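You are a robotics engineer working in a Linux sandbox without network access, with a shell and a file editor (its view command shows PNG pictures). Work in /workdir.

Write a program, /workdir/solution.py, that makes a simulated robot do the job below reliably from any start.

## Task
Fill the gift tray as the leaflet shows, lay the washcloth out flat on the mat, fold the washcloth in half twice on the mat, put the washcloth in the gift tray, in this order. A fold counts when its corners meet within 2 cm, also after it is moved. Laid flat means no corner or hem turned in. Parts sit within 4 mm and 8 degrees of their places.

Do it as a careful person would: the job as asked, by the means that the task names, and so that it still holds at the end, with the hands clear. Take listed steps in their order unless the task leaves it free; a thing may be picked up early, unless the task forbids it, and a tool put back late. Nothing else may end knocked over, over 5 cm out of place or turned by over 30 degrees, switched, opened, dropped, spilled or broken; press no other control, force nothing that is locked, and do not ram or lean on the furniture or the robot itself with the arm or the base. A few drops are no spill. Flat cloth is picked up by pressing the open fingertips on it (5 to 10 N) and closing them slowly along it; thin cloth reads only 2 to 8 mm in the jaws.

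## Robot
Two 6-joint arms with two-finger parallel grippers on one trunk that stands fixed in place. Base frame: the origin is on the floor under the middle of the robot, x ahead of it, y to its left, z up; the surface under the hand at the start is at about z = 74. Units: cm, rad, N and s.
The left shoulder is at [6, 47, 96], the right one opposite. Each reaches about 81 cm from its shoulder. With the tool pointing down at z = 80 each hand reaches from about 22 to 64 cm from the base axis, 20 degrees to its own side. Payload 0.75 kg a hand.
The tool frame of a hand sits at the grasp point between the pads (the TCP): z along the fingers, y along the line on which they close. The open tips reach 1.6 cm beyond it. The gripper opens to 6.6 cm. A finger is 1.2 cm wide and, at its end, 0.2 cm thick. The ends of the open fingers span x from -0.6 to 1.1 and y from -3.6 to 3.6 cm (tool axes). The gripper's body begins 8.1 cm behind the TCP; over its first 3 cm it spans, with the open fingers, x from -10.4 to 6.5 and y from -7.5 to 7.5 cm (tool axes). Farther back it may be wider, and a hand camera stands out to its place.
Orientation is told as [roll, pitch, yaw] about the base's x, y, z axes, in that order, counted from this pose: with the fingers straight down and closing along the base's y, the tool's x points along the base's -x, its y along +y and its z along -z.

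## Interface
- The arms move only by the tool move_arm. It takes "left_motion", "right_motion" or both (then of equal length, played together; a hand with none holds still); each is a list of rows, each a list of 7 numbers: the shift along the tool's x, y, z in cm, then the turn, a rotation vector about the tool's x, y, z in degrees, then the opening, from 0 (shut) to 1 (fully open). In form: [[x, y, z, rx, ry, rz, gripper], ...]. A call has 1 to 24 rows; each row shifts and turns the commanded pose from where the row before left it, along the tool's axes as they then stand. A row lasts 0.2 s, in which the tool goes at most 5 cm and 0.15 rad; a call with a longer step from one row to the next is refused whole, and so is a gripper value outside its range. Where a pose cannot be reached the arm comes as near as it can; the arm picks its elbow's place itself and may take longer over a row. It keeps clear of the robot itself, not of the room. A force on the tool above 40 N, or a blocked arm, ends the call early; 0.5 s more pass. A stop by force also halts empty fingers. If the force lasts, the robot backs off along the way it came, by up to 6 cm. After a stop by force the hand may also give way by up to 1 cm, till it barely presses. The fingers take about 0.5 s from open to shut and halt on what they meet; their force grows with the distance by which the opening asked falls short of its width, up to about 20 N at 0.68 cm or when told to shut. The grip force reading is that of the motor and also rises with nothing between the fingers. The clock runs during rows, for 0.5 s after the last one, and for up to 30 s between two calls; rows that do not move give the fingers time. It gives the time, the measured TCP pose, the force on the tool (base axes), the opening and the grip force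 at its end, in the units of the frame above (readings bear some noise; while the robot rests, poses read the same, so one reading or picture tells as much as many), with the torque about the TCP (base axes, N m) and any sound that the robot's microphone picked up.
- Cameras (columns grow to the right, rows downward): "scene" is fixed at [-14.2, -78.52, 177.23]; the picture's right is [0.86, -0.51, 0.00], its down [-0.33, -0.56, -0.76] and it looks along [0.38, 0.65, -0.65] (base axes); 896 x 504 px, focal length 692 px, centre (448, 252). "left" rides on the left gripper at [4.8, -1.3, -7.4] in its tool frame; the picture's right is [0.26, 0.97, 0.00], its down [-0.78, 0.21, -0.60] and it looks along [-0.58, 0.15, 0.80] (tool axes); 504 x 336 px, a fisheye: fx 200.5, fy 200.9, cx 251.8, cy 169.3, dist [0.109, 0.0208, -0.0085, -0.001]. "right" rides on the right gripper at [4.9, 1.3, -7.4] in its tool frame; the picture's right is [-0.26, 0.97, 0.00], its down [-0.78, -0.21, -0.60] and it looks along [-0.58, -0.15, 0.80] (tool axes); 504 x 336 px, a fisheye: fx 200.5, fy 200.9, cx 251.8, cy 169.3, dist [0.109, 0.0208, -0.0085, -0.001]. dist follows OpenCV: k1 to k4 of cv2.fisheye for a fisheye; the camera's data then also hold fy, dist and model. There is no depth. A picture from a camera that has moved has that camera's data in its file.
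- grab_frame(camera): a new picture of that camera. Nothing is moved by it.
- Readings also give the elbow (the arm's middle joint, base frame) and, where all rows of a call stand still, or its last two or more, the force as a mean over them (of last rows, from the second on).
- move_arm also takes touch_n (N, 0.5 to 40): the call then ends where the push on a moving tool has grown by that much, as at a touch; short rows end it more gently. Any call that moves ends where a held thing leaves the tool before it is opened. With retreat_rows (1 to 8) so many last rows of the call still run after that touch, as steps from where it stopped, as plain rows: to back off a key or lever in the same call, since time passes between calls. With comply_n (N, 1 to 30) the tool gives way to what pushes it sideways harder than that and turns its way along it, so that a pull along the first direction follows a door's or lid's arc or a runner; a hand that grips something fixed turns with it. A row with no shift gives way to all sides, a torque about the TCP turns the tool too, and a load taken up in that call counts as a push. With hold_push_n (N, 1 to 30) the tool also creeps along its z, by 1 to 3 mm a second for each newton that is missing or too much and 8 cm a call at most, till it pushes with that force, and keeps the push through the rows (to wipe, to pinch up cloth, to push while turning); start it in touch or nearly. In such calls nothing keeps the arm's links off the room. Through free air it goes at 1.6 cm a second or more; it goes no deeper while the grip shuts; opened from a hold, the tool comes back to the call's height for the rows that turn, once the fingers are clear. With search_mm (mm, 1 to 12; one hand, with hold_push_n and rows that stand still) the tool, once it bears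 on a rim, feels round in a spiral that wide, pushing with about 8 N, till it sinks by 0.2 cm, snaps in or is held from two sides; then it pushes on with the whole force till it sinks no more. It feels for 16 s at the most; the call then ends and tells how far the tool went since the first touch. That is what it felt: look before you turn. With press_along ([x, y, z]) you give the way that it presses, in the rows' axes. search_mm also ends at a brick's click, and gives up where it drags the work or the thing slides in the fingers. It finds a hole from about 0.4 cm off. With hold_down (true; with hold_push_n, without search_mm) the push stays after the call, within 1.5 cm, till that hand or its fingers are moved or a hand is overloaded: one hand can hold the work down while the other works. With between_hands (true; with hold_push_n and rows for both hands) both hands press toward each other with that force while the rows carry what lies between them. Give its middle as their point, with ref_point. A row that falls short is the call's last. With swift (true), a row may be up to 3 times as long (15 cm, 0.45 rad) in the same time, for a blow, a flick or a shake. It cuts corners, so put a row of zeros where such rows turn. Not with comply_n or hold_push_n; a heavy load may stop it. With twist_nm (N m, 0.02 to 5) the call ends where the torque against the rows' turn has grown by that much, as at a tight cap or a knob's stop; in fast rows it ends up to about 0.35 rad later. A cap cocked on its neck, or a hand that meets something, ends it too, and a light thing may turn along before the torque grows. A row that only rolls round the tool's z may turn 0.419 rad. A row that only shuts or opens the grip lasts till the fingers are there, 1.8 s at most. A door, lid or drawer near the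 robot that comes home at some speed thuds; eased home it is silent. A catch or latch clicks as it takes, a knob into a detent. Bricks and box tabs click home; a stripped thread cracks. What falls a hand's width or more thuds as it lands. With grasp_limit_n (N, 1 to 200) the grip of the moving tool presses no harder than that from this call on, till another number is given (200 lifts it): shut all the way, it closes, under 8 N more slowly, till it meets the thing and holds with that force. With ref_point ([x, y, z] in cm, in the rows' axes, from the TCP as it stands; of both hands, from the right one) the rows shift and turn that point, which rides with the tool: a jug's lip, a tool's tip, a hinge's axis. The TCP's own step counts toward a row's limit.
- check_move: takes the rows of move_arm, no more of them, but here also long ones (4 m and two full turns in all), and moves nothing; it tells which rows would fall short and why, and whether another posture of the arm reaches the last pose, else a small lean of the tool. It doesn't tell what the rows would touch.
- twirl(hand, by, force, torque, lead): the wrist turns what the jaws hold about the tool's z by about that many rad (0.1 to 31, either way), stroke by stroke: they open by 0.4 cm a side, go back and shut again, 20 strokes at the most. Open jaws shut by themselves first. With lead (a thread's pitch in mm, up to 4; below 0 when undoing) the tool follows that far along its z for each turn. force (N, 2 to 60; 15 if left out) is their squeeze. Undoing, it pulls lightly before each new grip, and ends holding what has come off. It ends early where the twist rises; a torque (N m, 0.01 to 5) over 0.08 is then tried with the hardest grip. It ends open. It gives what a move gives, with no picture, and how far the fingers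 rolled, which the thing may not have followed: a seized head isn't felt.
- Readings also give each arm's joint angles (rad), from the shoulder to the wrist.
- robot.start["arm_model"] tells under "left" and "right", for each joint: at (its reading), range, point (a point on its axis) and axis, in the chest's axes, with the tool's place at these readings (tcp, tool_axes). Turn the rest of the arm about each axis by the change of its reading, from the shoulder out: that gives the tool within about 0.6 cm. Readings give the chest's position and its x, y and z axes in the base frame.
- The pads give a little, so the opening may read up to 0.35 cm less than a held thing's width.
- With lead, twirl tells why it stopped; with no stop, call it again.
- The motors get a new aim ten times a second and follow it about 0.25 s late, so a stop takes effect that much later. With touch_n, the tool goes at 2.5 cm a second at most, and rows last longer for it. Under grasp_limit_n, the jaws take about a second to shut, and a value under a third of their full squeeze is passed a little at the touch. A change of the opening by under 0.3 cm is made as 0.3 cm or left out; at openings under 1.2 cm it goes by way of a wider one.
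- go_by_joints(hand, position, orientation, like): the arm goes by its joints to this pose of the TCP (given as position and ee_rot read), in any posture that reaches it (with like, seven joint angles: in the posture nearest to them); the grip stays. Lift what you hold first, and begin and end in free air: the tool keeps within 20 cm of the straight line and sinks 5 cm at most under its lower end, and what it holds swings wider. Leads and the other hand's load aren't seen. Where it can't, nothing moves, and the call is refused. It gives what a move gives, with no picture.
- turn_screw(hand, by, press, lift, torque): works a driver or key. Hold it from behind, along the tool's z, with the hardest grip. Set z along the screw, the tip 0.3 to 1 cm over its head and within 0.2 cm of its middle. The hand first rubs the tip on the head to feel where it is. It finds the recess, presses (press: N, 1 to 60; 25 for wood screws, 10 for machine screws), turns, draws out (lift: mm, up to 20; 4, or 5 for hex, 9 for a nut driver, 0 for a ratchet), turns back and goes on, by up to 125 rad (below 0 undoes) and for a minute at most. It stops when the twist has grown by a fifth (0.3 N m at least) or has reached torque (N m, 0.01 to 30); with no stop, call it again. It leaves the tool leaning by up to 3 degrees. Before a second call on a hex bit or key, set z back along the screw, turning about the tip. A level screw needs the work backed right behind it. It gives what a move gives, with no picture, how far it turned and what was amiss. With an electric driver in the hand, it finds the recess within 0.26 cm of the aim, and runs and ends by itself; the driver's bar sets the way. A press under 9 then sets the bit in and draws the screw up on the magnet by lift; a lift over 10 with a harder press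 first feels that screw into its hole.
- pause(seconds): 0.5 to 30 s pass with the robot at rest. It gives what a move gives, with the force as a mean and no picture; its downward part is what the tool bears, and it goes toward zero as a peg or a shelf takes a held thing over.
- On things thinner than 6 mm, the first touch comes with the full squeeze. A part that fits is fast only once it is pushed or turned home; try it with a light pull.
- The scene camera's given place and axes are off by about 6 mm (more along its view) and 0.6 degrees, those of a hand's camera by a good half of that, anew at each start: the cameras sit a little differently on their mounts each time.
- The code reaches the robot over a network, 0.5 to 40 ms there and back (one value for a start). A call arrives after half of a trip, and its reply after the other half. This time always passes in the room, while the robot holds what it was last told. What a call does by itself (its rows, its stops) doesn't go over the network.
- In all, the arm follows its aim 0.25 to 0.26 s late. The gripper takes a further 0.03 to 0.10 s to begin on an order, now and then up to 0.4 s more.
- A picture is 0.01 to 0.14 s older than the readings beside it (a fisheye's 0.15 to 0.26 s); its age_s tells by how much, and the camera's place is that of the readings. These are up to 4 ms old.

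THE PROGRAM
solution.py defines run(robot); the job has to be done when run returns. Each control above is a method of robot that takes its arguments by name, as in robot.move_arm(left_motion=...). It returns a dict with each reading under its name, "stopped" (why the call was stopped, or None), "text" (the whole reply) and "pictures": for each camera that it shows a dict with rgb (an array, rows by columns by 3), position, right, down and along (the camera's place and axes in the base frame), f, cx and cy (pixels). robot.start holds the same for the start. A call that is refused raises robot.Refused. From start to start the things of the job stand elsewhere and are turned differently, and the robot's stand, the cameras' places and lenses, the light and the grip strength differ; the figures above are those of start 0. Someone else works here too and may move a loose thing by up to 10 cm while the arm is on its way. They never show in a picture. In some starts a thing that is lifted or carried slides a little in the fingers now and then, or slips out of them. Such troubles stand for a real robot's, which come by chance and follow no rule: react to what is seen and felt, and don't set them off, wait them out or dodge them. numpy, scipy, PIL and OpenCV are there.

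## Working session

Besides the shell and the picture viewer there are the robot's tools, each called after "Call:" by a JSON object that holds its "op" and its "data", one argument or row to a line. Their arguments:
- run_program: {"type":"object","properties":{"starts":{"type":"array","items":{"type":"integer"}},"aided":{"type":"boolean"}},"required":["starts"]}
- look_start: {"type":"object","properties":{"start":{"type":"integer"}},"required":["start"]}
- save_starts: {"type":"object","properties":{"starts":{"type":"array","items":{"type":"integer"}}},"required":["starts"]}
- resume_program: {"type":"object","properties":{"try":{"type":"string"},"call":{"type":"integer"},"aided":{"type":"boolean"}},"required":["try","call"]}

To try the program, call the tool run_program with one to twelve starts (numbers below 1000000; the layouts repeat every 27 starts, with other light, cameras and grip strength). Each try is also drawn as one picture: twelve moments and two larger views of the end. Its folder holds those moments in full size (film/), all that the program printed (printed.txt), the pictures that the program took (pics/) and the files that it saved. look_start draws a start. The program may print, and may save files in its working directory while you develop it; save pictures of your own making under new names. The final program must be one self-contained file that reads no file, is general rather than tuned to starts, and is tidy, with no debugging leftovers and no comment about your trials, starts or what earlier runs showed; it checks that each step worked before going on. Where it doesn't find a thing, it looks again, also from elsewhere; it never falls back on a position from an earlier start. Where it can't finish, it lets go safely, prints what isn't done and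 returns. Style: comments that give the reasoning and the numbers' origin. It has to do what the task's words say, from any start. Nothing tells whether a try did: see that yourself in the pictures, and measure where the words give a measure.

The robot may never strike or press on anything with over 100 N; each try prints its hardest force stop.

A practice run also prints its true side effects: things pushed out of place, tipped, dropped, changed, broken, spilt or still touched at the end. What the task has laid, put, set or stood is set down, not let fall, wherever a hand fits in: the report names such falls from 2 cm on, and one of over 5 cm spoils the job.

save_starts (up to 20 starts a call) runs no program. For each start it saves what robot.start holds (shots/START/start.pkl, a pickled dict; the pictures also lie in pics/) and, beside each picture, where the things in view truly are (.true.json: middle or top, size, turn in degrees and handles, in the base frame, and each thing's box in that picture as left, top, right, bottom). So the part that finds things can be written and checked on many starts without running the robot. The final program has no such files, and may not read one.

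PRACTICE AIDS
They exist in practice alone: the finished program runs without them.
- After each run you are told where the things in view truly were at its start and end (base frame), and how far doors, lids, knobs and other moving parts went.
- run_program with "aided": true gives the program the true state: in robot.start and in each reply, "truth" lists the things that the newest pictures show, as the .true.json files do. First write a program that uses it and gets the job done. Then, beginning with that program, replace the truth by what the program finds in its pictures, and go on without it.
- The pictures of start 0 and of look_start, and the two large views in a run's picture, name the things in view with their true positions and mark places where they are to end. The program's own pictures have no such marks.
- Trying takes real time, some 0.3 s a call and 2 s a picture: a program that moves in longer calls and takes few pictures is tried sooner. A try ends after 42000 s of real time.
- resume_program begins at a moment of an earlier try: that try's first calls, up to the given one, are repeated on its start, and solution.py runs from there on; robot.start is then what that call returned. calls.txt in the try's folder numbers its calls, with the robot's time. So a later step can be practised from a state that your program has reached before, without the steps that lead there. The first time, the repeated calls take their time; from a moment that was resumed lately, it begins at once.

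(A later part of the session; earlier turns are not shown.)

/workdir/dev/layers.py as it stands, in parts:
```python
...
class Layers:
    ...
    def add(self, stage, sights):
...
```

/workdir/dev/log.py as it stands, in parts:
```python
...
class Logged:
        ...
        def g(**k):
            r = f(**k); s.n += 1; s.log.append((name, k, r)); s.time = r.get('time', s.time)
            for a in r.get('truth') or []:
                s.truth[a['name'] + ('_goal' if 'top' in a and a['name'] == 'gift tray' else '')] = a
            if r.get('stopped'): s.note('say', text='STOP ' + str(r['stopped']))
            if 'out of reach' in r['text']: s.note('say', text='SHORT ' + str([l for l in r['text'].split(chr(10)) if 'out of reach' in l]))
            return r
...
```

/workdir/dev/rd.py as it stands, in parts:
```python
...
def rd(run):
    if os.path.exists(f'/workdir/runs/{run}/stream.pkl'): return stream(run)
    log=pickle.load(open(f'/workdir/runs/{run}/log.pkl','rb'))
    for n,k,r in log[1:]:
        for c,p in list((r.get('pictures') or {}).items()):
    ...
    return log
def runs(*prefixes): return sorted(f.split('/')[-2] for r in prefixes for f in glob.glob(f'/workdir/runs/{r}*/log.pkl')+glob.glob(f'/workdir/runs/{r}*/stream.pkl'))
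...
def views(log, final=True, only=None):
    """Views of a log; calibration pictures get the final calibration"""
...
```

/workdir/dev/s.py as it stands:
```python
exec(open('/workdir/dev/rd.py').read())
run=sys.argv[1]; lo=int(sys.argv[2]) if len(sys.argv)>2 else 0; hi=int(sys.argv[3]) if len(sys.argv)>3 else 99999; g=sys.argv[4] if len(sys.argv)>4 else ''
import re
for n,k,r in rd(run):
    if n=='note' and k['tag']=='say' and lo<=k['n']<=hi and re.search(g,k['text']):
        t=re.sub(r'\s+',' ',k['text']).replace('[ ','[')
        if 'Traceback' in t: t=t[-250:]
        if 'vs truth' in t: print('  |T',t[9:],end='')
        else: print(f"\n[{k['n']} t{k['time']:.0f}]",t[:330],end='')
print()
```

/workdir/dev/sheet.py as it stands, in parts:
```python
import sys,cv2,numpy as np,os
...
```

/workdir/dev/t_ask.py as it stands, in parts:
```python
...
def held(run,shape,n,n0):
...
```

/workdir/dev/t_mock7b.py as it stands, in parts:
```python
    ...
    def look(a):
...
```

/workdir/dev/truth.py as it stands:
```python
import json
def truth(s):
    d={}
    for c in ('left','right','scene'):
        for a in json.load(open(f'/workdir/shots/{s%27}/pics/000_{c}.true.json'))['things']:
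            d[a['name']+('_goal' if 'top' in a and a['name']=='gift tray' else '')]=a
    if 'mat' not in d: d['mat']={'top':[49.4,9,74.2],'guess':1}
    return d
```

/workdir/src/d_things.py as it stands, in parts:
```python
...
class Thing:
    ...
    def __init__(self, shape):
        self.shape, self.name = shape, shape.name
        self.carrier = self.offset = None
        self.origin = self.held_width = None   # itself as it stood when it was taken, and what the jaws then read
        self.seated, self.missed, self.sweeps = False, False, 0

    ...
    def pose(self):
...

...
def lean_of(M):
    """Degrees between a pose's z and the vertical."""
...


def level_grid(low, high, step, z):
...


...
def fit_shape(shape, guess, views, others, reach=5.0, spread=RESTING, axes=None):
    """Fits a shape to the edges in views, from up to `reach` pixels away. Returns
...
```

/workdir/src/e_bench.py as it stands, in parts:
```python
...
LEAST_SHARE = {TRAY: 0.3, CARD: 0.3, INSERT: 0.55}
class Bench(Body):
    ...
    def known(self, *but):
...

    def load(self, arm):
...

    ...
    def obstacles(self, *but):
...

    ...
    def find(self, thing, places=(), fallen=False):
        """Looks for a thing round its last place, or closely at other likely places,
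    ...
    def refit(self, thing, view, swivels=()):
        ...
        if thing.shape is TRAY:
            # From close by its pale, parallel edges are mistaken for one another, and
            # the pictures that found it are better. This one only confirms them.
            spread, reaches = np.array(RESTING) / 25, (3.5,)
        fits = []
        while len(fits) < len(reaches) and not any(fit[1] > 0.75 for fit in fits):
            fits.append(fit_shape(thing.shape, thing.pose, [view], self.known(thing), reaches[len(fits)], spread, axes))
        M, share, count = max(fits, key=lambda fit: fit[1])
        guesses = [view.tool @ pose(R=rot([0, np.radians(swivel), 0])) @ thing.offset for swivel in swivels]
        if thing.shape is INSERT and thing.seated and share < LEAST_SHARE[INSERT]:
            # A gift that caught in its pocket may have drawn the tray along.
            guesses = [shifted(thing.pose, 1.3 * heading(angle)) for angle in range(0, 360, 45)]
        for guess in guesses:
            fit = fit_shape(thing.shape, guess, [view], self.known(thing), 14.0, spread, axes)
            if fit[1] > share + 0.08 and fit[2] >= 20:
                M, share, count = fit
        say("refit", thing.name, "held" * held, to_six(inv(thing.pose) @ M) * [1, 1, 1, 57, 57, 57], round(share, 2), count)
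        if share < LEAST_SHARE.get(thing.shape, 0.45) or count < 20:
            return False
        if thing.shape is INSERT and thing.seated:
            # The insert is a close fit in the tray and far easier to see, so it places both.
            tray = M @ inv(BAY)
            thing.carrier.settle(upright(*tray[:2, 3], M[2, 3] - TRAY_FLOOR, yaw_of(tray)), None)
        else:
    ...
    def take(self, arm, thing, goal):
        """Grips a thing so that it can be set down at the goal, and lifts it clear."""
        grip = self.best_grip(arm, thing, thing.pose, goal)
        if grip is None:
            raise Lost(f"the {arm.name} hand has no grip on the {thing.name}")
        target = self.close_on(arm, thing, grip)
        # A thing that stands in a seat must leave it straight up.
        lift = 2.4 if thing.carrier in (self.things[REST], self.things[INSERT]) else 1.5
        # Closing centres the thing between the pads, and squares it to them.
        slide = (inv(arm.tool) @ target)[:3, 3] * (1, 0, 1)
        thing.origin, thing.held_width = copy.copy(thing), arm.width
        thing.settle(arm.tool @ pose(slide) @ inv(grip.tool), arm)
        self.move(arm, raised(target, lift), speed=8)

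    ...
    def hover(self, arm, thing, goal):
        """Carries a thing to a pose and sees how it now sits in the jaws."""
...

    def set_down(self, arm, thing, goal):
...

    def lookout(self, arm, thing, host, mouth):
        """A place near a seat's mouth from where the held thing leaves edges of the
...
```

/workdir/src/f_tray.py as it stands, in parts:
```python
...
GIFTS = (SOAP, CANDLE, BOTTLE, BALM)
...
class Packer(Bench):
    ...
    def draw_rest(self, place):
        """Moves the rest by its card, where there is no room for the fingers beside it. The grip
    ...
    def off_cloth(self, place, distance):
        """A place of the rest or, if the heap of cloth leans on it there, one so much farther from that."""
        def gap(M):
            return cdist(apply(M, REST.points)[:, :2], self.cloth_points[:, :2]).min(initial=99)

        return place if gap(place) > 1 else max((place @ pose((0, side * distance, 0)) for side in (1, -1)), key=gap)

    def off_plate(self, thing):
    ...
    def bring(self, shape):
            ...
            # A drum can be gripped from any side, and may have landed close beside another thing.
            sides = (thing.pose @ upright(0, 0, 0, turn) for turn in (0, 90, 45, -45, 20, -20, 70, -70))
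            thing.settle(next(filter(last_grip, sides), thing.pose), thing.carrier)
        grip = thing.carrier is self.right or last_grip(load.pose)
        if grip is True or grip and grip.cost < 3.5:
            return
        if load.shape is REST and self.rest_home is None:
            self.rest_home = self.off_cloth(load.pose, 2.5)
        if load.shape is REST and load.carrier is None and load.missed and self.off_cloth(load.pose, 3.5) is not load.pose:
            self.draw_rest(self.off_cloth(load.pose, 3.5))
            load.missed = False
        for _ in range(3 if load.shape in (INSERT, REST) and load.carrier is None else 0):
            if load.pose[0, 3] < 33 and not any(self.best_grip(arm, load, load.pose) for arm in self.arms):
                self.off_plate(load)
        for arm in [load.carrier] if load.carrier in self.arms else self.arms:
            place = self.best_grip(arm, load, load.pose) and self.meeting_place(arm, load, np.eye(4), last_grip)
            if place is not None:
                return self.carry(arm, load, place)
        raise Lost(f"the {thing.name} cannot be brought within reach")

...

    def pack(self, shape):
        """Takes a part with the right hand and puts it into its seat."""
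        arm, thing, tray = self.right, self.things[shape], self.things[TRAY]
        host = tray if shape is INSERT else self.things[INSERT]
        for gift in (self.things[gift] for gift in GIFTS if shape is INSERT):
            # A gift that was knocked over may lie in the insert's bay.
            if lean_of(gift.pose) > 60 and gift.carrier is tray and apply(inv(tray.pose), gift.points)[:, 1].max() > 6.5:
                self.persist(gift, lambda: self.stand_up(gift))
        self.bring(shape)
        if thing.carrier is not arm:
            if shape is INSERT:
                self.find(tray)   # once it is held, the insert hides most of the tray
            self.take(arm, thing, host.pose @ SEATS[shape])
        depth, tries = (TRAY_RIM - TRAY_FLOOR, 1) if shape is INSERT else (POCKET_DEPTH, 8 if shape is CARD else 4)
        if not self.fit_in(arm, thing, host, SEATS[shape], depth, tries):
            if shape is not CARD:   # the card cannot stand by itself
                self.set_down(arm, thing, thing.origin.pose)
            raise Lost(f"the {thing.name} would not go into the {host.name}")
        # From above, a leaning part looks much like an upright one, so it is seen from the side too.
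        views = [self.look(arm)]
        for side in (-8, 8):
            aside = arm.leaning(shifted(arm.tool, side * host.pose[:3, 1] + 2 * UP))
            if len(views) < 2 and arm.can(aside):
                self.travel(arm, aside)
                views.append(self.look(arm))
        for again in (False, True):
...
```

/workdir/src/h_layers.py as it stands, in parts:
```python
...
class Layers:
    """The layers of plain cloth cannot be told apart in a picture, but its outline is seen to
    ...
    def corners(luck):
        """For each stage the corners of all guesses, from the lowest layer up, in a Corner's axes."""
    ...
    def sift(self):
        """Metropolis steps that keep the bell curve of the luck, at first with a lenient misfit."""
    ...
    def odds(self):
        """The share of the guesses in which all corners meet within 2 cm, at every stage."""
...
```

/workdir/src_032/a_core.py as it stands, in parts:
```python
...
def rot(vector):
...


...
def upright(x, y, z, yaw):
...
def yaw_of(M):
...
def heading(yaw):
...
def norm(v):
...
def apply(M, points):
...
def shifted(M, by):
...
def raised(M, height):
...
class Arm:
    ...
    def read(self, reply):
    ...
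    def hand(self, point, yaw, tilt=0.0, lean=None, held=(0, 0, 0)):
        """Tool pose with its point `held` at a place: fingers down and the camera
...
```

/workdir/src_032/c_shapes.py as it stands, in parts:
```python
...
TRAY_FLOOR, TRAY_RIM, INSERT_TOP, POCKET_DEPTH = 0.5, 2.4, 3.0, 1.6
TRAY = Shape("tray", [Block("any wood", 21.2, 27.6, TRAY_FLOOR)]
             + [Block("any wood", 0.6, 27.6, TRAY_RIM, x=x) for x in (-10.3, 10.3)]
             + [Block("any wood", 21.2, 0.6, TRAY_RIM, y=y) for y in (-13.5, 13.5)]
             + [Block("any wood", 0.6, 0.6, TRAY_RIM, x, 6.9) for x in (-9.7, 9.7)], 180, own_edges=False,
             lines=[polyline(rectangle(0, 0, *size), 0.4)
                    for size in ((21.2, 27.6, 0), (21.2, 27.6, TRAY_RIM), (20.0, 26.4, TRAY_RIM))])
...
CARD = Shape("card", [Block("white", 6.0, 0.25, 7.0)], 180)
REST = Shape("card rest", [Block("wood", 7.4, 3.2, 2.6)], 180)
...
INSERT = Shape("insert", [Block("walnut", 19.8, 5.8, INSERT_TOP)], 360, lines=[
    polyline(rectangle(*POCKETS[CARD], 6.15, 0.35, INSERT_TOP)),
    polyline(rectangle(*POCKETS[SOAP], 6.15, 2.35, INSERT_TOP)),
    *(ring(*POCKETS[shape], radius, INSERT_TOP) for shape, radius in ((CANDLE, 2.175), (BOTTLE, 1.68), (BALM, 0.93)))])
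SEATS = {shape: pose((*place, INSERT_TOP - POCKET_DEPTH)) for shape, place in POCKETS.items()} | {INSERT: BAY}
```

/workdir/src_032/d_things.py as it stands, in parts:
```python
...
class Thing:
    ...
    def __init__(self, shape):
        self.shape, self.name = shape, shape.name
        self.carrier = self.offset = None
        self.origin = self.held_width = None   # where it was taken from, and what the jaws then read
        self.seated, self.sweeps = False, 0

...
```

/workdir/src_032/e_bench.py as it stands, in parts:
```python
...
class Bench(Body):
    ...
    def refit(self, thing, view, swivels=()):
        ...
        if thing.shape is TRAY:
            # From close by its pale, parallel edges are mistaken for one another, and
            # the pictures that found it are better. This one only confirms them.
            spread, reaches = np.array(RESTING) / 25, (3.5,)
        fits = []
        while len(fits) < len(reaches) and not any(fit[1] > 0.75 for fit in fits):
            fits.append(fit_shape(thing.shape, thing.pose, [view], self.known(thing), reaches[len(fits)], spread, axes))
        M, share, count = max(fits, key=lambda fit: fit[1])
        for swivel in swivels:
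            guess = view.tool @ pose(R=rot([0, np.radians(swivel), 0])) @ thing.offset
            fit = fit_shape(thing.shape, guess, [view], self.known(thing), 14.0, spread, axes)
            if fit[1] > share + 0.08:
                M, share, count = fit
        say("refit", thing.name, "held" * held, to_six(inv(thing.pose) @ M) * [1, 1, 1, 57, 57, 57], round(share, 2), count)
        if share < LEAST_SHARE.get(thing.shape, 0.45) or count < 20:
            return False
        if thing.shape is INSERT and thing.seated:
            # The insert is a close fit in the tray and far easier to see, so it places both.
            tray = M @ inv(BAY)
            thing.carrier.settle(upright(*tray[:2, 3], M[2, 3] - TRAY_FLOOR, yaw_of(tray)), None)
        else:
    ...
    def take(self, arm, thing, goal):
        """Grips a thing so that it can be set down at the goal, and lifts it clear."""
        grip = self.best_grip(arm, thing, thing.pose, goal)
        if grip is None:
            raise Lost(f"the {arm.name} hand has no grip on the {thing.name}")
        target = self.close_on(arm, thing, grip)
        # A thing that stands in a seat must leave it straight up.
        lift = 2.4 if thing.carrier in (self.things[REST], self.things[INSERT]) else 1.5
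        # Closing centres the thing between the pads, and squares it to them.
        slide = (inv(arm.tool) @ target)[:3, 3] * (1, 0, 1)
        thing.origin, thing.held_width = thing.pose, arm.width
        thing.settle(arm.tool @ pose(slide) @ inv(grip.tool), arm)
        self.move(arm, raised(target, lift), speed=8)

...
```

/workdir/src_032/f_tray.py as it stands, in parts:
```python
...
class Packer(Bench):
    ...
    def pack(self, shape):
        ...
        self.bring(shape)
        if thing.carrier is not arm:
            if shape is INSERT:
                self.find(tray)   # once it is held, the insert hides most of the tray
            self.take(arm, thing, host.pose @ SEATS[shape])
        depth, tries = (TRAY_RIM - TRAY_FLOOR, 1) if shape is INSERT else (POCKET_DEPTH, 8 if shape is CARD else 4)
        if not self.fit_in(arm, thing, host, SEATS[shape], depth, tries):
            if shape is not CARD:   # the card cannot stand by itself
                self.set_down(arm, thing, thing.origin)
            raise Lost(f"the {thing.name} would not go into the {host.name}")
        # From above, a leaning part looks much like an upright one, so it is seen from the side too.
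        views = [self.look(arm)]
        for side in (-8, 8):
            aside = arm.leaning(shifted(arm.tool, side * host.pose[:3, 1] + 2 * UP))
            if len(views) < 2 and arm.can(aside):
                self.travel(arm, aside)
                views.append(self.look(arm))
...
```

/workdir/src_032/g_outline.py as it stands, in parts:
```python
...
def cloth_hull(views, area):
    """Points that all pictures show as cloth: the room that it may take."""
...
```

View /workdir/dev/v.png

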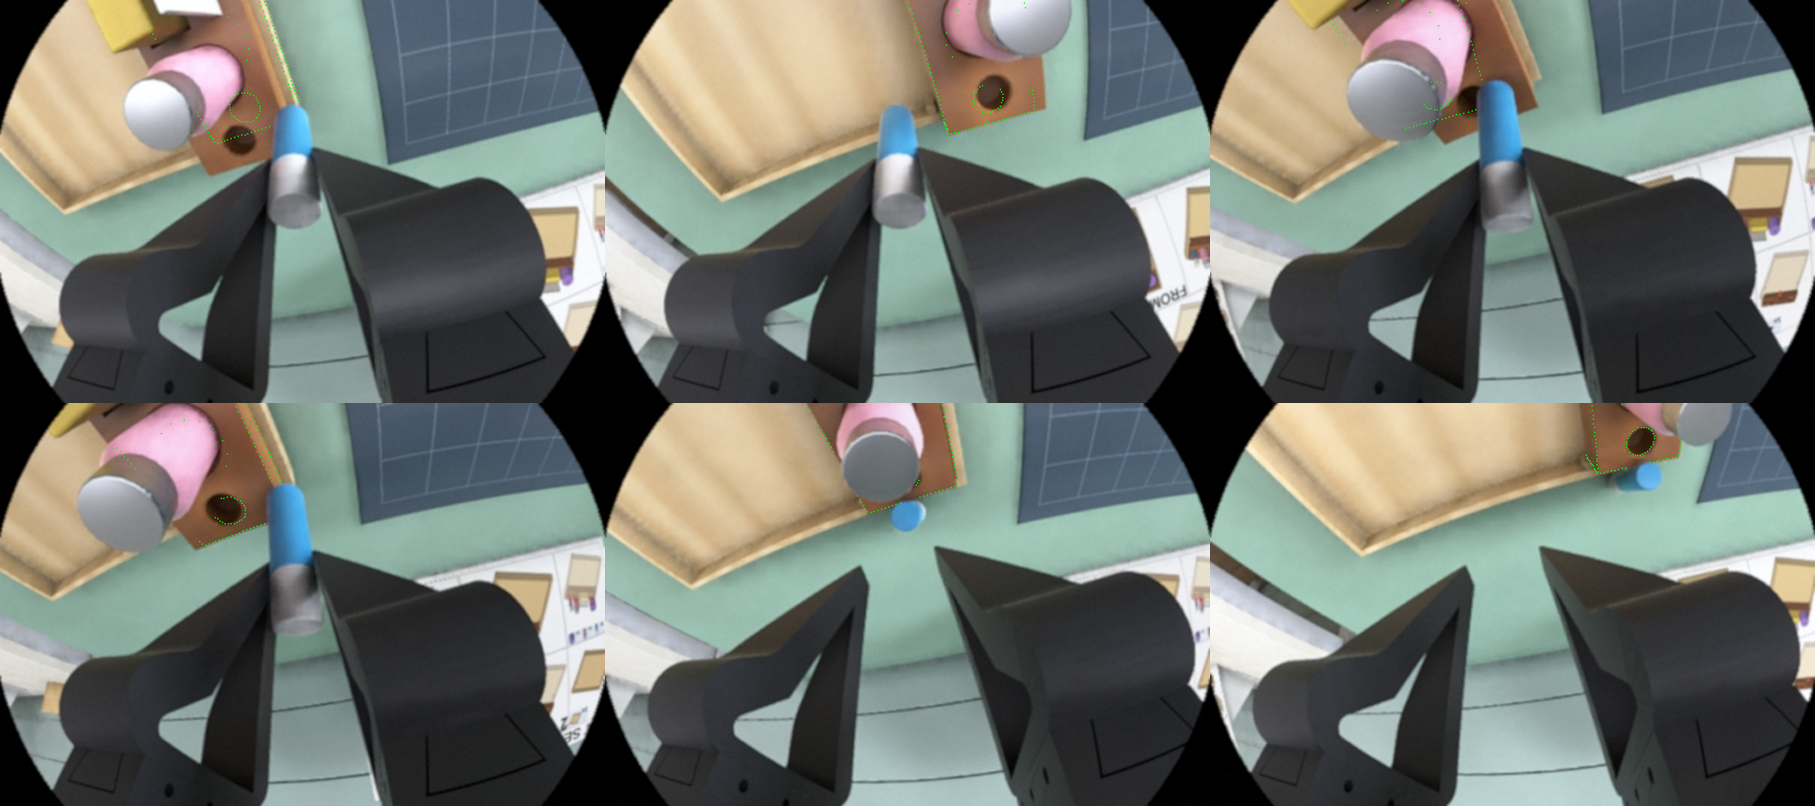

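```bash
cd /workdir; python3 - <<'EOF'
def sub(f,a,b):
    s=open(f).read(); assert s.count(a)==1,(f,a,s.count(a)); open(f,'w').write(s.replace(a,b))
sub('src/e_bench.py','''        guesses = [view.tool @ pose(R=rot([0, np.radians(swivel), 0])) @ thing.offset for swivel in swivels]
        if thing.shape is INSERT and thing.seated and share < LEAST_SHARE[INSERT]:
            # A gift that caught in its pocket may have drawn the tray along.
            guesses = [shifted(thing.pose, 1.3 * heading(angle)) for angle in range(0, 360, 45)]
        for guess in guesses:
            fit = fit_shape(thing.shape, guess, [view], self.known(thing), 14.0, spread, axes)
            if fit[1] > share + 0.08 and fit[2] >= 20:
''','''        for swivel in swivels:
            guess = view.tool @ pose(R=rot([0, np.radians(swivel), 0])) @ thing.offset
            fit = fit_shape(thing.shape, guess, [view], self.known(thing), 14.0, spread, axes)
            if fit[1] > share + 0.08:
''')
sub('src/d_things.py','# itself as it stood when it was taken, and what','# where it was taken from, and what')
sub('src/e_bench.py','copy.copy(thing), arm.width','thing.pose, arm.width')
sub('src/f_tray.py','''                self.set_down(arm, thing, thing.origin.pose)
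''','''                self.set_down(arm, thing, self.spare_place(thing))
            if shape in GIFTS:       # it may have drawn the tray along
                self.find(tray)
''')
sub('src/j_job.py','self.set_down(arm, thing, thing.origin.pose)','self.set_down(arm, thing, self.spare_place(thing))')
sub('src/f_tray.py','''    def pack(self, shape):''','''    def spare_place(self, thing):
        """Where a held thing can be set down again: where it came from, but for an
        upright gift the roomiest spot in the tray, which may have moved since."""
        if thing.shape not in GIFTS or lean_of(thing.origin) > 45:
            return thing.origin
        tray, points = self.things[TRAY].pose, self.obstacles(thing)
        spots = apply(tray, level_grid((-4, -7), (4, 0), 1.0, TRAY_FLOOR).reshape(-1, 3))
        room = cdist(spots[:, :2], points[points[:, 2] > tray[2, 3] + 1, :2]).min(1)
        return upright(*spots[room.argmax()], yaw_of(thing.pose))

    def pack(self, shape):''')
EOF
sed -n '/def pack/,/raise Lost(f"the {thing.name} would/p' src/f_tray.py; cat dev/t_mock7b.py | head -90; cat /tmp/c5.txt | tail -14 | sed 's/np.float64//g'
```

```text
    def pack(self, shape):
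        """Takes a part with the right hand and puts it into its seat."""
        arm, thing, tray = self.right, self.things[shape], self.things[TRAY]
        host = tray if shape is INSERT else self.things[INSERT]
        for gift in (self.things[gift] for gift in GIFTS if shape is INSERT):
            # A gift that was knocked over may lie in the insert's bay.
            if lean_of(gift.pose) > 60 and gift.carrier is tray and apply(inv(tray.pose), gift.points)[:, 1].max() > 6.5:
                self.persist(gift, lambda: self.stand_up(gift))
        self.bring(shape)
        if thing.carrier is not arm:
            if shape is INSERT:
                self.find(tray)   # once it is held, the insert hides most of the tray
            self.take(arm, thing, host.pose @ SEATS[shape])
        depth, tries = (TRAY_RIM - TRAY_FLOOR, 1) if shape is INSERT else (POCKET_DEPTH, 8 if shape is CARD else 4)
        if not self.fit_in(arm, thing, host, SEATS[shape], depth, tries):
            if shape is not CARD:   # the card cannot stand by itself
                self.set_down(arm, thing, self.spare_place(thing))
            if shape in GIFTS:       # it may have drawn the tray along
                self.find(tray)
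            raise Lost(f"the {thing.name} would not go into the {host.name}")
import sys,os,time; sys.path.insert(0,'/workdir/dev'); sys.path.insert(0,'/workdir'); os.chdir('/tmp')
import solution as S, numpy as np, traceback
from mock import Mock
from truth import truth
N=[int(a) for a in sys.argv[1:]] or range(27)
for n in N:
    m=Mock(S,n); S.LOG=S.Logged(m); S.G=np.eye(4); p=S.Packer(S.LOG); p.mat=S.upright(*S.LOG.truth['mat']['top'],0)
    for a in p.arms: a.lag=lambda q,w:np.zeros(6); a.lose_aim()
    T=p.things; missing=[sh.name for sh in T if S.TN[sh.name] not in S.LOG.truth]
    if missing: print(n,'missing',missing); continue
    for sh in (S.TRAY,S.INSERT,S.REST): T[sh].settle(S.tpose(sh.name),None)
    for sh in S.GIFTS: T[sh].settle(S.tpose(sh.name),T[S.TRAY])
    T[S.CARD].settle(S.tpose('card'),T[S.REST])
    w=S.LOG.truth.get('washcloth')
    if w: 
        import cv2
        hull=np.float32(w['corners'])[:,:2].copy(); g=S.level_grid((19,-70),(70,70),1.0,0).reshape(-1,3)
        g=g[[cv2.pointPolygonTest(hull,(float(x),float(y)),False)>0 for x,y,_ in g]]; p.cloth_points=np.vstack([g+[0,0,z] for z in (74.5,76,77.5)])
    def look(a):
        a.view=S.View(m.start['pictures'][a.name],a.tool@a.mount(),a); return a.view
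    p.look=look; p.refit=lambda *a:True; p.find=lambda *a,**k:[]; p.spot=lambda *a,**k:True; p.seated=lambda *a:True
    ev=[]
    close=p.close_on
    def co(arm,thing,g,limit=200):
        m.held[arm.name]=g.width-0.05
        ev.append(f'{arm.name[0]}:{thing.name[:6]}'+(f'/{g.cost:.1f}' if g.cost>0.4 else '')); return close(arm,thing,g,limit)
    p.close_on=co
    sd=p.set_down; p.set_down=lambda a,t,g:(ev.append(f'>{g[0,3]:.0f},{g[1,3]:.0f},{S.yaw_of(g):.0f}'),sd(a,t,g))
    po=p.shove; p.shove=lambda i,g:(ev.append(f'push {i.pose[0,3]:.1f}>{g[0,3]:.1f}'),po(i,g))
    lo=p.lookout
    def lk(a,t,h,mo):
        r=lo(a,t,h,mo); o=(S.inv(mo)@r)[:3,3]; ev.append(f'({o[0]:.0f},{o[1]:.0f}{"h" if o[2]>3 else ""})'); return r
    p.lookout=lk
    ev.append('shift '+str(p.tray_shift()[:2])); t0=time.process_time()
    LY=os.environ.get('LY')
    if LY:
        sh={'c':S.CANDLE,'b':S.BOTTLE,'l':S.BALM,'s':S.SOAP}[LY[0]]; pk=p.pack
        def pack(shape):
            if shape is sh and not hasattr(p,'done'):
                p.done=1; rng=np.random.default_rng(n+int(LY[2:] or 0)); 
                for _ in range(100):
                    loc=rng.uniform((-7,-10,0.5),(7,4,0.5)) if LY[1]=='t' else rng.uniform((-14,17,0),(14,22,0))
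                    M=T[S.TRAY].pose@S.upright(*loc,rng.uniform(0,360))@sh.stances[-1]
                    o=p.obstacles(T[sh]); o=o[o[:,2]>74.8]
                    if S.cdist(S.apply(M,sh.points),o).min()>0.3: break
                T[sh].settle(M,T[S.TRAY] if LY[1]=='t' else None); ev.clear(); ev.append(f'LYING {loc[:2].round()} at {M[:2,3].round()}')
                r=pk(shape); raise S.Trouble('done')
            return pk(shape)
        p.pack=pack
    p.drops=__import__("copy").copy({k:list(v) for k,v in S.DROPS.get(n,{}).items()}) if os.environ.get("DR") else {}
    try: p.fill_tray()
    except Exception as e: ev.append('EXC '+(repr(e) if isinstance(e,S.Trouble) else traceback.format_exc()[-600:]))
    print(n,' '.join(ev),'t',round(m.t),'cpu',round(time.process_time()-t0),[e[1]['text'] for e in S.LOG.log if e[0]=='note' and ('LOST' in e[1].get('text','') or 'fake' in e[1].get('text',''))][:8],flush=True)
029_start412 7 [] {'insert': (15.5), 'card rest': (3.9)}
029_start414 9 [] {'insert': (16.4), 'card rest': (11.8)}
029_start417 12 [] {'insert': (10.1), 'card rest': (1.2)}
029_start420 15 [] {'insert': (18.2), 'card rest': (9.7)}
029_start422 17 [] {'insert': (18.8), 'card rest': (10.9)}
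029_start423 18 ['bottle 0.23+0.74'] {'insert': (19.0), 'card rest': (8.9)}
029_start425 20 [] {'insert': (9.8), 'card rest': (1.5)}
029_start431 26 [] {'insert': (14.3), 'card rest': (1.0)}
031_start460 1 [] {'insert': (12.3), 'card rest': (2.6)}
031_start461 2 [] {'insert': (12.9), 'card rest': (0.4)}
031_start464 5 [] {'insert': (17.2), 'card rest': (11.7)}
031_start467 8 [] {'insert': (9.6), 'card rest': (14.4)}
031_start469 10 [] {'insert': (12.2), 'card rest': (8.8)}
031_start483 24 [] {'insert': (13.3), 'card rest': (7.4)}
```

```bash
cd /workdir; python3 - <<'EOF'
def sub(f,a,b):
    s=open(f).read(); assert s.count(a)==1,(f,a,s.count(a)); open(f,'w').write(s.replace(a,b))
sub('src/j_job.py','self.set_down(arm, thing, self.spare_place(thing))','self.set_down(arm, thing, thing.origin)')
sub('src/f_tray.py','''        """A place of the rest or, if the heap of cloth leans on it there, one so much farther from that."""
''','''        """A place of the rest or, if the heap of cloth leans on it there, one so much
        farther from the heap, unless that lies too near the plate for a hand."""
''')
sub('src/f_tray.py','''        return place if gap(place) > 1 else max((place @ pose((0, side * distance, 0)) for side in (1, -1)), key=gap)
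''','''        others = [place @ pose((0, side * distance, 0)) for side in (1, -1) if gap(place) < 1]
        return max([place] + [M for M in others if M[0, 3] > 29], key=gap)
''')
sub('src/f_tray.py','''        if load.shape is REST and load.carrier is None and load.missed and self.off_cloth(load.pose, 3.5) is not load.pose:
            self.draw_rest(self.off_cloth(load.pose, 3.5))
            load.missed = False
''','''        if load.shape is REST and load.carrier is None and load.missed:
            place, load.missed = self.off_cloth(load.pose, 3.5), False
            if norm((place - load.pose)[:3, 3]) > 1:
                self.draw_rest(place)
''')
sub('src/f_tray.py','''        """Where a held thing can be set down again: where it came from, but for an
        upright gift the roomiest spot in the tray, which may have moved since."""
        if thing.shape not in GIFTS or lean_of(thing.origin) > 45:
            return thing.origin
''','''        """The roomiest spot in the tray for a held gift, since the tray may have shifted."""
''')
sub('src/f_tray.py','''            if shape is not CARD:   # the card cannot stand by itself
                self.set_down(arm, thing, self.spare_place(thing))
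            if shape in GIFTS:       # it may have drawn the tray along
                self.find(tray)
''','''            if shape is INSERT:
                self.set_down(arm, thing, thing.origin)
            elif shape is not CARD:   # the card cannot stand by itself
                self.set_down(arm, thing, self.spare_place(thing))
                self.find(tray)
''')
s=open('dev/t_mock7b.py').read()
s=s.replace('''        m.held[arm.name]=g.width-0.05
''','''        m.held[arm.name]=g.width-0.05
        if os.environ.get('SNAG') and thing.shape is S.REST and not hasattr(p,'snag'): p.snag=1; m.held[arm.name]=3.43
''').replace('''    p.drops=''','''    if os.environ.get('FAIL'):
        fi=p.fit_in; seen=set()
        def fit_in(arm,thing,*a):
            if thing.shape in S.GIFTS and thing.name not in seen: seen.add(thing.name); p.hover(arm,thing,p.lookout(arm,thing,T[S.INSERT],T[S.INSERT].pose@S.raised(S.SEATS[thing.shape],1.6))); return False
            return fi(arm,thing,*a)
        p.fit_in=fit_in
    R0=T[S.REST].pose
    p.drops=''').replace("print(n,' '.join(ev),","print(n,' '.join(ev),'rest',R0[:2,3].round(1),(T[S.REST].pose-R0)[:2,3].round(1),")
open('dev/t_mock7b.py','w').write(s)
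EOF
dev/build.sh dev/e19.py; python3 dev/undef.py; (SNAG=1 python3 dev/t_mock7b.py 19 2 3 4 26 12 20 > /tmp/m1.txt 2>&1 &) ; FAIL=1 python3 dev/t_mock7b.py 14 0 7 | cut -c1-700; cat /tmp/m1.txt | cut -c1-600; cat /tmp/c5.txt | tail -9 | sed 's/np.float64//g'
```

```text
unused local .Body.play leg
unused local .Body.play count
unused local .Body.play first
unused local .View.__init__ directions
unused local .adjust.misses place
unused local .adjust.misses errors
unused local .Drum.edges foot
unused local .candidates plan
unused local .candidates sigma
unused local .match grid
unused local .match colours
unused local .grips height
unused local .Bench.travel z
unused local .Bench.survey x
unused local .Bench.survey z
unused local .Bench.survey tilt
undefined .Bench.top self
undefined .Bench.top thing
unused local .Outline.tips inward
unused local .Outline.tips far
unused local .Outline.hems along
unused local .Spreader.see_cloth turn
unused local .Spreader.see_cloth ahead
unused local .Spreader.lay_paths steps
unused local .Spreader.lay_paths offset
unused local .Spreader.lay_paths yaw
unused local .Spreader.put_down centre
unused local .Spreader.lay_from_two halfway
unused local .Folder.scoop height
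unused local .Folder.hem_corners aside
unused local .Folder.over_hem arm
unused local .Folder.over_hem middle
unused local .Folder.fold_again end
undefined .start_aided MAT
unused local .start_aided views
undefined .scene G
undefined .scene MAT
undefined .tpose G
undefined .cloth_truth G
undefined .report G
unused local .spread C
unknown attrs {'product': 697, 'x': 749, 'grab_frame': 3140, 'default_rng': 3211, 'suppress': 2827, 'permutations': 2506, 'format_exc': 3224, 'fun': 752, 'process_time': 3114}
never read ['near', 'scene', 'run', '_logged_look', 'start_aided', 'TP', '__getattr__', 'g']
14 shift [  0. -12.] r:tray l:insert >30,0,78 r:insert (0,-4) l:card r/0.6 >30,0,-71 r:card (0,4) r:soap (0,10) >34,-48,-9 r:soap (0,10) r:candle (0,4) >38,-48,-9 r:candle (0,4) r:bottle (5,4) >35,-47,-9 r:bottle (5,4) r:lip ba (5,4) >38,-45,-9 r:lip ba (5,4) l:card r >32,42,-71 rest [29.5 41.1] [2.4 0.8] t 255 cpu 14 ['LOST the soap would not go into the insert', 'LOST the candle would not go into the insert', 'LOST the bottle would not go into the insert', 'LOST the lip balm would not go into the insert']
0 shift [ 0. -6.] r:tray l:card r >30,0,-108 push 23.1>31.6 l:insert/0.6 >42,0,-87 r:insert/0.6 (-5,10h) r:card (-0,-4) r:soap (0,10) >32,-23,-111 r:soap (0,10) r:candle (-5,-4) >30,-29,-111 r:candle (-5,-4) r:bottle (0,4) >31,-27,-111 r:bottle (0,4) r:lip ba (0,4) >32,-29,-111 r:lip ba (0,4) l:card r >32,41,-108 rest [31.5 41.1] [ 0.5 -0.2] t 268 cpu 16 ['LOST the soap would not go into the insert', 'LOST the candle would not go into the insert', 'LOST the bottle would not go into the insert', 'LOST the lip balm would not go into the insert']
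7 shift [  0. -15.] r:tray l:card r >34,0,-81 push 24.0>27.5 l:insert/1.6 >30,-12,-54 r:insert (0,-4) r:card (0,4) r:soap (-0,-4) >38,-66,-1 r:soap (-0,-4) r:candle (0,4) >43,-64,-1 r:candle (0,4) r:bottle (5,4) >40,-63,-1 r:bottle (5,4) r:lip ba (5,4) >43,-61,-1 r:lip ba (5,4) l:card r >36,16,-111 rest [35.6 15.7] [ 0. -0.] t 257 cpu 17 ['LOST the soap would not go into the insert', 'LOST the candle would not go into the insert', 'LOST the bottle would not go into the insert', 'LOST the lip balm would not go into the insert']
19 shift [  3. -11.] r:tray l:card r l:card r >30,-4,-101 push 24.8>27.3 l:insert/3.2 >46,-8,-28 r:insert (5,-4) r:card (-0,-4) r:soap (0,10) r:candle (-5,-4) r:bottle (0,4) r:lip ba (-0,4) l:card r >39,16,-101 rest [39.2 16.3] [ 0. -0.] t 224 cpu 25 ['LOST the left hand missed the card rest']
2 shift [0. 0.] push 23.2>30.2 l:insert >30,0,91 r:insert (0,-4) l:card r l:card r >30,0,-93 r:card (0,4) r:soap (0,10) r:candle (0,4) r:bottle (5,4) r:lip ba (5,4) l:card r >39,42,-93 rest [38.7 42.2] [ 0. -0.] t 205 cpu 7 ['LOST the left hand missed the card rest']
3 shift [  1. -11.] r:tray l:card r l:card r >30,0,-125 push 25.4>27.4 l:insert/0.6 >42,0,-87 r:insert/0.6 (-5,10h) r:card (-0,-4) r:soap (0,10) r:candle (-5,-4) r:bottle (0,4) r:lip ba (0,4) l:card r >35,34,-125 rest [34.7 33.5] [ 0. -0.] t 219 cpu 11 ['LOST the left hand missed the card rest']
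031_start483 24 [] {'insert': (13.3), 'card rest': (7.4)}
032_start489 3 [] {'insert': (9.2), 'card rest': (3.2)}
032_start492 6 [] {'insert': (5.5), 'card rest': (18.8)}
032_start497 11 [] {'insert': (15.2), 'card rest': (3.5)}
032_start500 14 [] {'insert': (8.5), 'card rest': (17.6)}
032_start505 19 [] {'insert': (8.9), 'card rest': (0.1)}
032_start507 21 [] {'insert': (13.4), 'card rest': (14.4)}
032_start509 23 [] {'insert': (1.2), 'card rest': (13.5)}
032_start510 24 [] {'insert': (13.4), 'card rest': (7.4)}
```

```bash
cd /workdir; python3 - <<'EOF'
exec(open('/workdir/dev/rd.py').read())
H={}
for run in ('032_start505','031_start461','029_start409','029_start431','029_start417','029_start425'):
    log=rd(run); cal=[k for n,k,r in log if n=='note' and k['tag']=='cal'][0]; V=views(log,only=range(0,cal['n']+13)); H[int(run[-3:])%27]=cloth_hull(V,((20,-60),(68,60)))
pickle.dump(H,open('/workdir/dev/hulls.pkl','wb'))
s=open('dev/t_mock7b.py').read()
s=s.replace("    def look(a):","    import pickle; p.cloth_points=pickle.load(open('/workdir/dev/hulls.pkl','rb')).get(n,p.cloth_points)\n    def look(a):")
open('dev/t_mock7b.py','w').write(s)
EOF
(SNAG=1 python3 dev/t_mock7b.py 4 26 12 > /tmp/m1.txt 2>&1 &) ; SNAG=1 python3 dev/t_mock7b.py 19 2 20 | cut -c1-600; sleep 8; cat /tmp/m1.txt | cut -c1-600; python3 dev/s.py 032_start509 262 560 'LOST|refit (candle|lip)|take|width|set down' | cut -c1-130 | grep -v '^$' | head -70; cat runs/032_start509/printed.txt
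```

```text
19 shift [  3. -11.] r:tray l:card r l:card l:card r >30,-4,-101 push 24.8>27.3 r:insert/1.8 >38,-12,-148 r:insert (5,-4) r:card (-0,-4) r:soap (0,10) r:candle (-5,-4) r:bottle (0,4) r:lip ba (0,4) l:card r >37,17,-101 rest [39.2 16.3] [-2.5  0.5] t 242 cpu 26 ['LOST the left hand missed the card rest']
2 shift [0. 0.] push 23.2>30.2 l:insert >30,0,91 r:insert (0,-4) l:card r l:card l:card r >30,0,-93 r:card (0,4) r:soap (0,10) r:candle (0,4) r:bottle (5,4) r:lip ba (5,4) l:card r >36,42,-93 rest [38.7 42.2] [-2.5  0.1] t 215 cpu 9 ['LOST the left hand missed the card rest']
20 shift [0. 0.] l:card r l:card r >30,0,-100 push 23.4>27.4 l:insert/0.6 >42,0,-97 r:insert/0.6 (-5,10h) r:card (0,-4) r:soap (0,-4) r:candle (-5,-4) r:bottle (0,-4) r:lip ba (0,-4) l:card r >33,27,-100 rest [32.7 26.9] [ 0. -0.] t 201 cpu 10 ['LOST the left hand missed the card rest']
4 shift [-8. -2.] r:tray l:insert >34,0,-84 r:insert (5,-4) l:card r l:card l:card r >34,0,-57 r:card (-0,-4) r:soap (0,10) r:candle (-5,-4) r:bottle (0,4) r:lip ba (0,4) l:card r >42,37,-57 rest [44.1 38.5] [-2.1 -1.4] t 219 cpu 8 ['LOST the left hand missed the card rest']
26 shift [ 3. -6.] r:tray l:insert >30,0,-89 r:insert (5,-4) l:card r l:card l:card r >30,0,-105 r:card (0,-4) r:soap (0,-4) r:candle (-5,-4) r:bottle (-0,4) r:lip ba (0,-4) l:card r >43,35,-105 rest [45.1 34.6] [-2.4  0.6] t 216 cpu 8 ['LOST the left hand missed the card rest']
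12 shift [-8. -8.] r:tray l:insert >34,0,-79 r:insert (5,-4) l:card r l:card r >34,0,-118 r:card (-0,-4) r:soap (0,4h) r:candle (-5,-4) r:bottle (-0,4) r:lip ba (0,4) l:card r >48,24,-118 rest [48.5 23.5] [ 0. -0.] t 210 cpu 8 ['LOST the left hand missed the card rest']
12 shift [-8. -8.] r:tray l:
20 shift [0. 0.] l:card r l:card r >30,0,-100 push 23.4>27.4 l:insert/0.6 >42,0,-97 r:insert/0.6 (-5,10h) r:card (0,-4) r:soap (0,-4) r:candle (-5,-4) r:bottle (0,-4) r:lip ba (0,-4) l:card r >33,27,-100 rest [32.7 26.9] [ 0. -0.] t 200 cpu 9 ['LOST the left hand missed the card rest']
[264 t347] refit candle [0.27 0.22 -0.09 0.09 -0.17 -0.26] 0.84 74
[267 t350] take candle [0.04 0.01 -0.02] [0.3 0.1 -0.3]
[268 t352] width 4.08
[270 t356] LOST the candle slipped out of the right hand
[279 t371] refit candle [0.63 0.27 -0.03 -0.04 0.06 0. ] 0.3 26
[279 t371] LOST the candle is no longer where it was
[295 t409] refit candle [0.05 -0.01 0.11 1.5 -0.01 -0. ] 0.34 36
[295 t409] LOST the candle is no longer where it was
[308 t424] LOST the fallen candle cannot be gripped
[325 t481] take bottle [0.05 -0.01 0.02] [-0.1 -0.9 -0.3]
[326 t483] width 2.96
[348 t513] refit lip balm [-0.35 -0.27 0.33 -0.89 -3.39 -0.1 ] 0.68 74
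[352 t518] take lip balm [-0.04 -0.01 0.07] [0.1 1.3 0.2]
[353 t519] width 0.0
[355 t522] LOST the right hand missed the lip balm
[370 t548] refit lip balm [-0.17 0.77 -0.03 8.09 2.34 -1.12] 0.42 60
[370 t548] LOST the lip balm is no longer where it was
[379 t562] refit lip balm [0.83 -0.74 -0.05 -7.33 -7.35 0.54] 0.62 65
[381 t565] take lip balm [-0.12 0.03 0.03] [-1.5 -1.9 0.4]
[382 t566] width 0.0
[384 t569] LOST the right hand missed the lip balm
[393 t583] refit lip balm [0.03 0.41 -0. -3.01 -5.34 -0.14] 0.4 42
[393 t583] LOST the lip balm is no longer where it was
[399 t591] LOST the fallen candle cannot be gripped
[411 t637] LOST the fallen candle cannot be gripped
[423 t682] LOST the fallen candle cannot be gripped
[438 t734] refit candle [-0.3 0.04 0.02 0.14 -0.78 0.09] 0.73 79
[442 t740] take candle [-0.07 -0.09 0.66] [0.5 0.2 1.4]
[443 t741] width 4.03
[447 t747] refit candle held [0.02 -0.06 0.06 -0.08 0.61 0.05] 0.72 46
[448 t748] set down candle [0.07 0.06 -0.05 0. -0. 0. ] [-0.8 -3.1 4.4]
[454 t760] refit candle [-0.1 0.07 -0.2 -0.1 -0.08 -0.24] 0.81 84
[456 t762] take candle [0.04 0.02 0.14] [-0.1 -1.2 1.4]
[457 t764] width 4.05
[462 t774] refit candle held [0.08 0.05 -0.25 0.04 -0.58 0.05] 0.73 57
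[484 t802] refit lip balm [-0.3 -0.09 -0.1 1.65 -2.77 -0.36] 0.22 31
[484 t802] LOST the lip balm is no longer where it was
[524 t862] refit lip balm [-0.05 -0.04 -0.06 -0.14 0.06 0.02] 0.75 91
[526 t865] take lip balm [0.12 0.16 0.07] [-0.3 0.1 0.6]
[527 t866] width 1.52
[531 t872] refit lip balm held [0.03 0.09 0.12 0.38 0.76 0.03] 0.58 33
[551 t898] take card rest [0.04 -0.03 0.12] [-0.2 0. 1.4]
[552 t900] width 3.1
[554 t903] LOST the card rest slipped out of the left hand
take_stock 32
At 79 s: trying again, because the insert slipped out of the left hand.
At 117 s: trying again, because the insert is no longer where it was.
At 178 s: trying again, because the insert is not in its seat.
At 356 s: trying again, because the candle slipped out of the right hand.
At 371 s: trying again, because the candle is no longer where it was.
At 409 s: trying again, because the candle is no longer where it was.
At 424 s: trying again, because the fallen candle cannot be gripped.
At 522 s: trying again, because the right hand missed the lip balm.
At 548 s: trying again, because the lip balm is no longer where it was.
At 569 s: trying again, because the right hand missed the lip balm.
At 583 s: trying again, because the lip balm is no longer where it was.
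At 591 s: trying again, because the fallen candle cannot be gripped.
At 637 s: trying again, because the fallen candle cannot be gripped.
At 682 s: trying again, because the fallen candle cannot be gripped.
At 802 s: trying again, because the lip balm is no longer where it was.
At 903 s: trying again, because the card rest slipped out of the left hand.
fill_tray 948
At 968 s: trying again, because the left hand missed the cloth.
do_cloth 1295
check_gifts 1306
Done. By the pictures, the washcloth's corners are 92% likely to meet within 2 cm.
stand_clear 1308
rss 295
```

```bash
cd /workdir; cat > dev/t_c7.py <<'EOF'
exec(open('/workdir/dev/rd.py').read())
L=Layers(np.random.default_rng(0)); L.luck=L.chance.normal(size=(20000,32))
def gaps(luck): return [norm(c[:,:,None,:2]-c[:,None,:,:2]).max((1,2)) for c in Layers.corners(luck)]
for s in ((0,0),(.3,.3),(.5,.3),(.3,.5),(.3,.1)):
    END_SHORT=np.array(s); print(s,round(L.odds(),2),[(g<2).mean().round(2) for g in gaps(L.luck)],Layers.corners(L.luck)[3].mean(0)[:,:2].round(1).tolist())
END_SHORT=np.zeros(2)
for run in runs('032'):
    out=[]
    for n,k,r in rd(run):
        if n=='note' and k['tag']=='sift' and max(k['sights'])>=2:
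            L=Layers(np.random.default_rng(0)); L.luck=k['luck'].copy(); L.sights=k['sights']; L.base=k['base']; L.sift(); g=gaps(L.luck)
            out.append(f"{'mat' if max(k['sights'])==2 else 'TRAY'} {L.odds():.2f} ({g[3].mean():.2f}±{g[3].std():.2f})")
    print(run,*out,flush=True)
EOF
python3 dev/t_c7.py
```

```text
(0, 0) 0.58 [np.float64(0.98), np.float64(0.99), np.float64(0.87), np.float64(0.6)] [[-1.3, -0.7], [-0.5, -1.0], [-0.1, -0.2], [-1.2, -0.6]]
(0.3, 0.3) 0.62 [np.float64(0.98), np.float64(0.99), np.float64(0.83), np.float64(0.67)] [[-1.1, -0.5], [-0.3, -0.8], [-0.3, -0.3], [-1.3, -0.7]]
(0.5, 0.3) 0.59 [np.float64(0.98), np.float64(0.99), np.float64(0.78), np.float64(0.65)] [[-1.0, -0.5], [-0.2, -0.8], [-0.4, -0.3], [-1.5, -0.7]]
(0.3, 0.5) 0.61 [np.float64(0.98), np.float64(0.99), np.float64(0.8), np.float64(0.68)] [[-1.1, -0.4], [-0.3, -0.7], [-0.3, -0.3], [-1.3, -0.7]]
(0.3, 0.1) 0.61 [np.float64(0.98), np.float64(0.99), np.float64(0.85), np.float64(0.65)] [[-1.1, -0.6], [-0.3, -1.0], [-0.3, -0.2], [-1.3, -0.6]]
032_start489 mat 0.35 (2.23±0.52) mat 0.84 (1.60±0.37) TRAY 0.93 (1.28±0.42)
032_start492 mat 0.87 (1.59±0.38) TRAY 0.94 (1.42±0.36)
032_start497 mat 0.27 (2.19±0.43) mat 0.87 (1.52±0.40) TRAY 0.88 (1.59±0.35)
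032_start500
032_start505
032_start507
032_start509 mat 0.69 (1.85±0.48) TRAY 0.77 (1.70±0.47)
032_start510 mat 0.37 (2.14±0.42) mat 0.65 (1.85±0.35) mat 0.71 (1.76±0.37) mat 0.77 (1.75±0.38) mat 0.89 (1.56±0.38)
032_start511 mat 0.76 (1.73±0.40) TRAY 0.70 (1.81±0.39)
```

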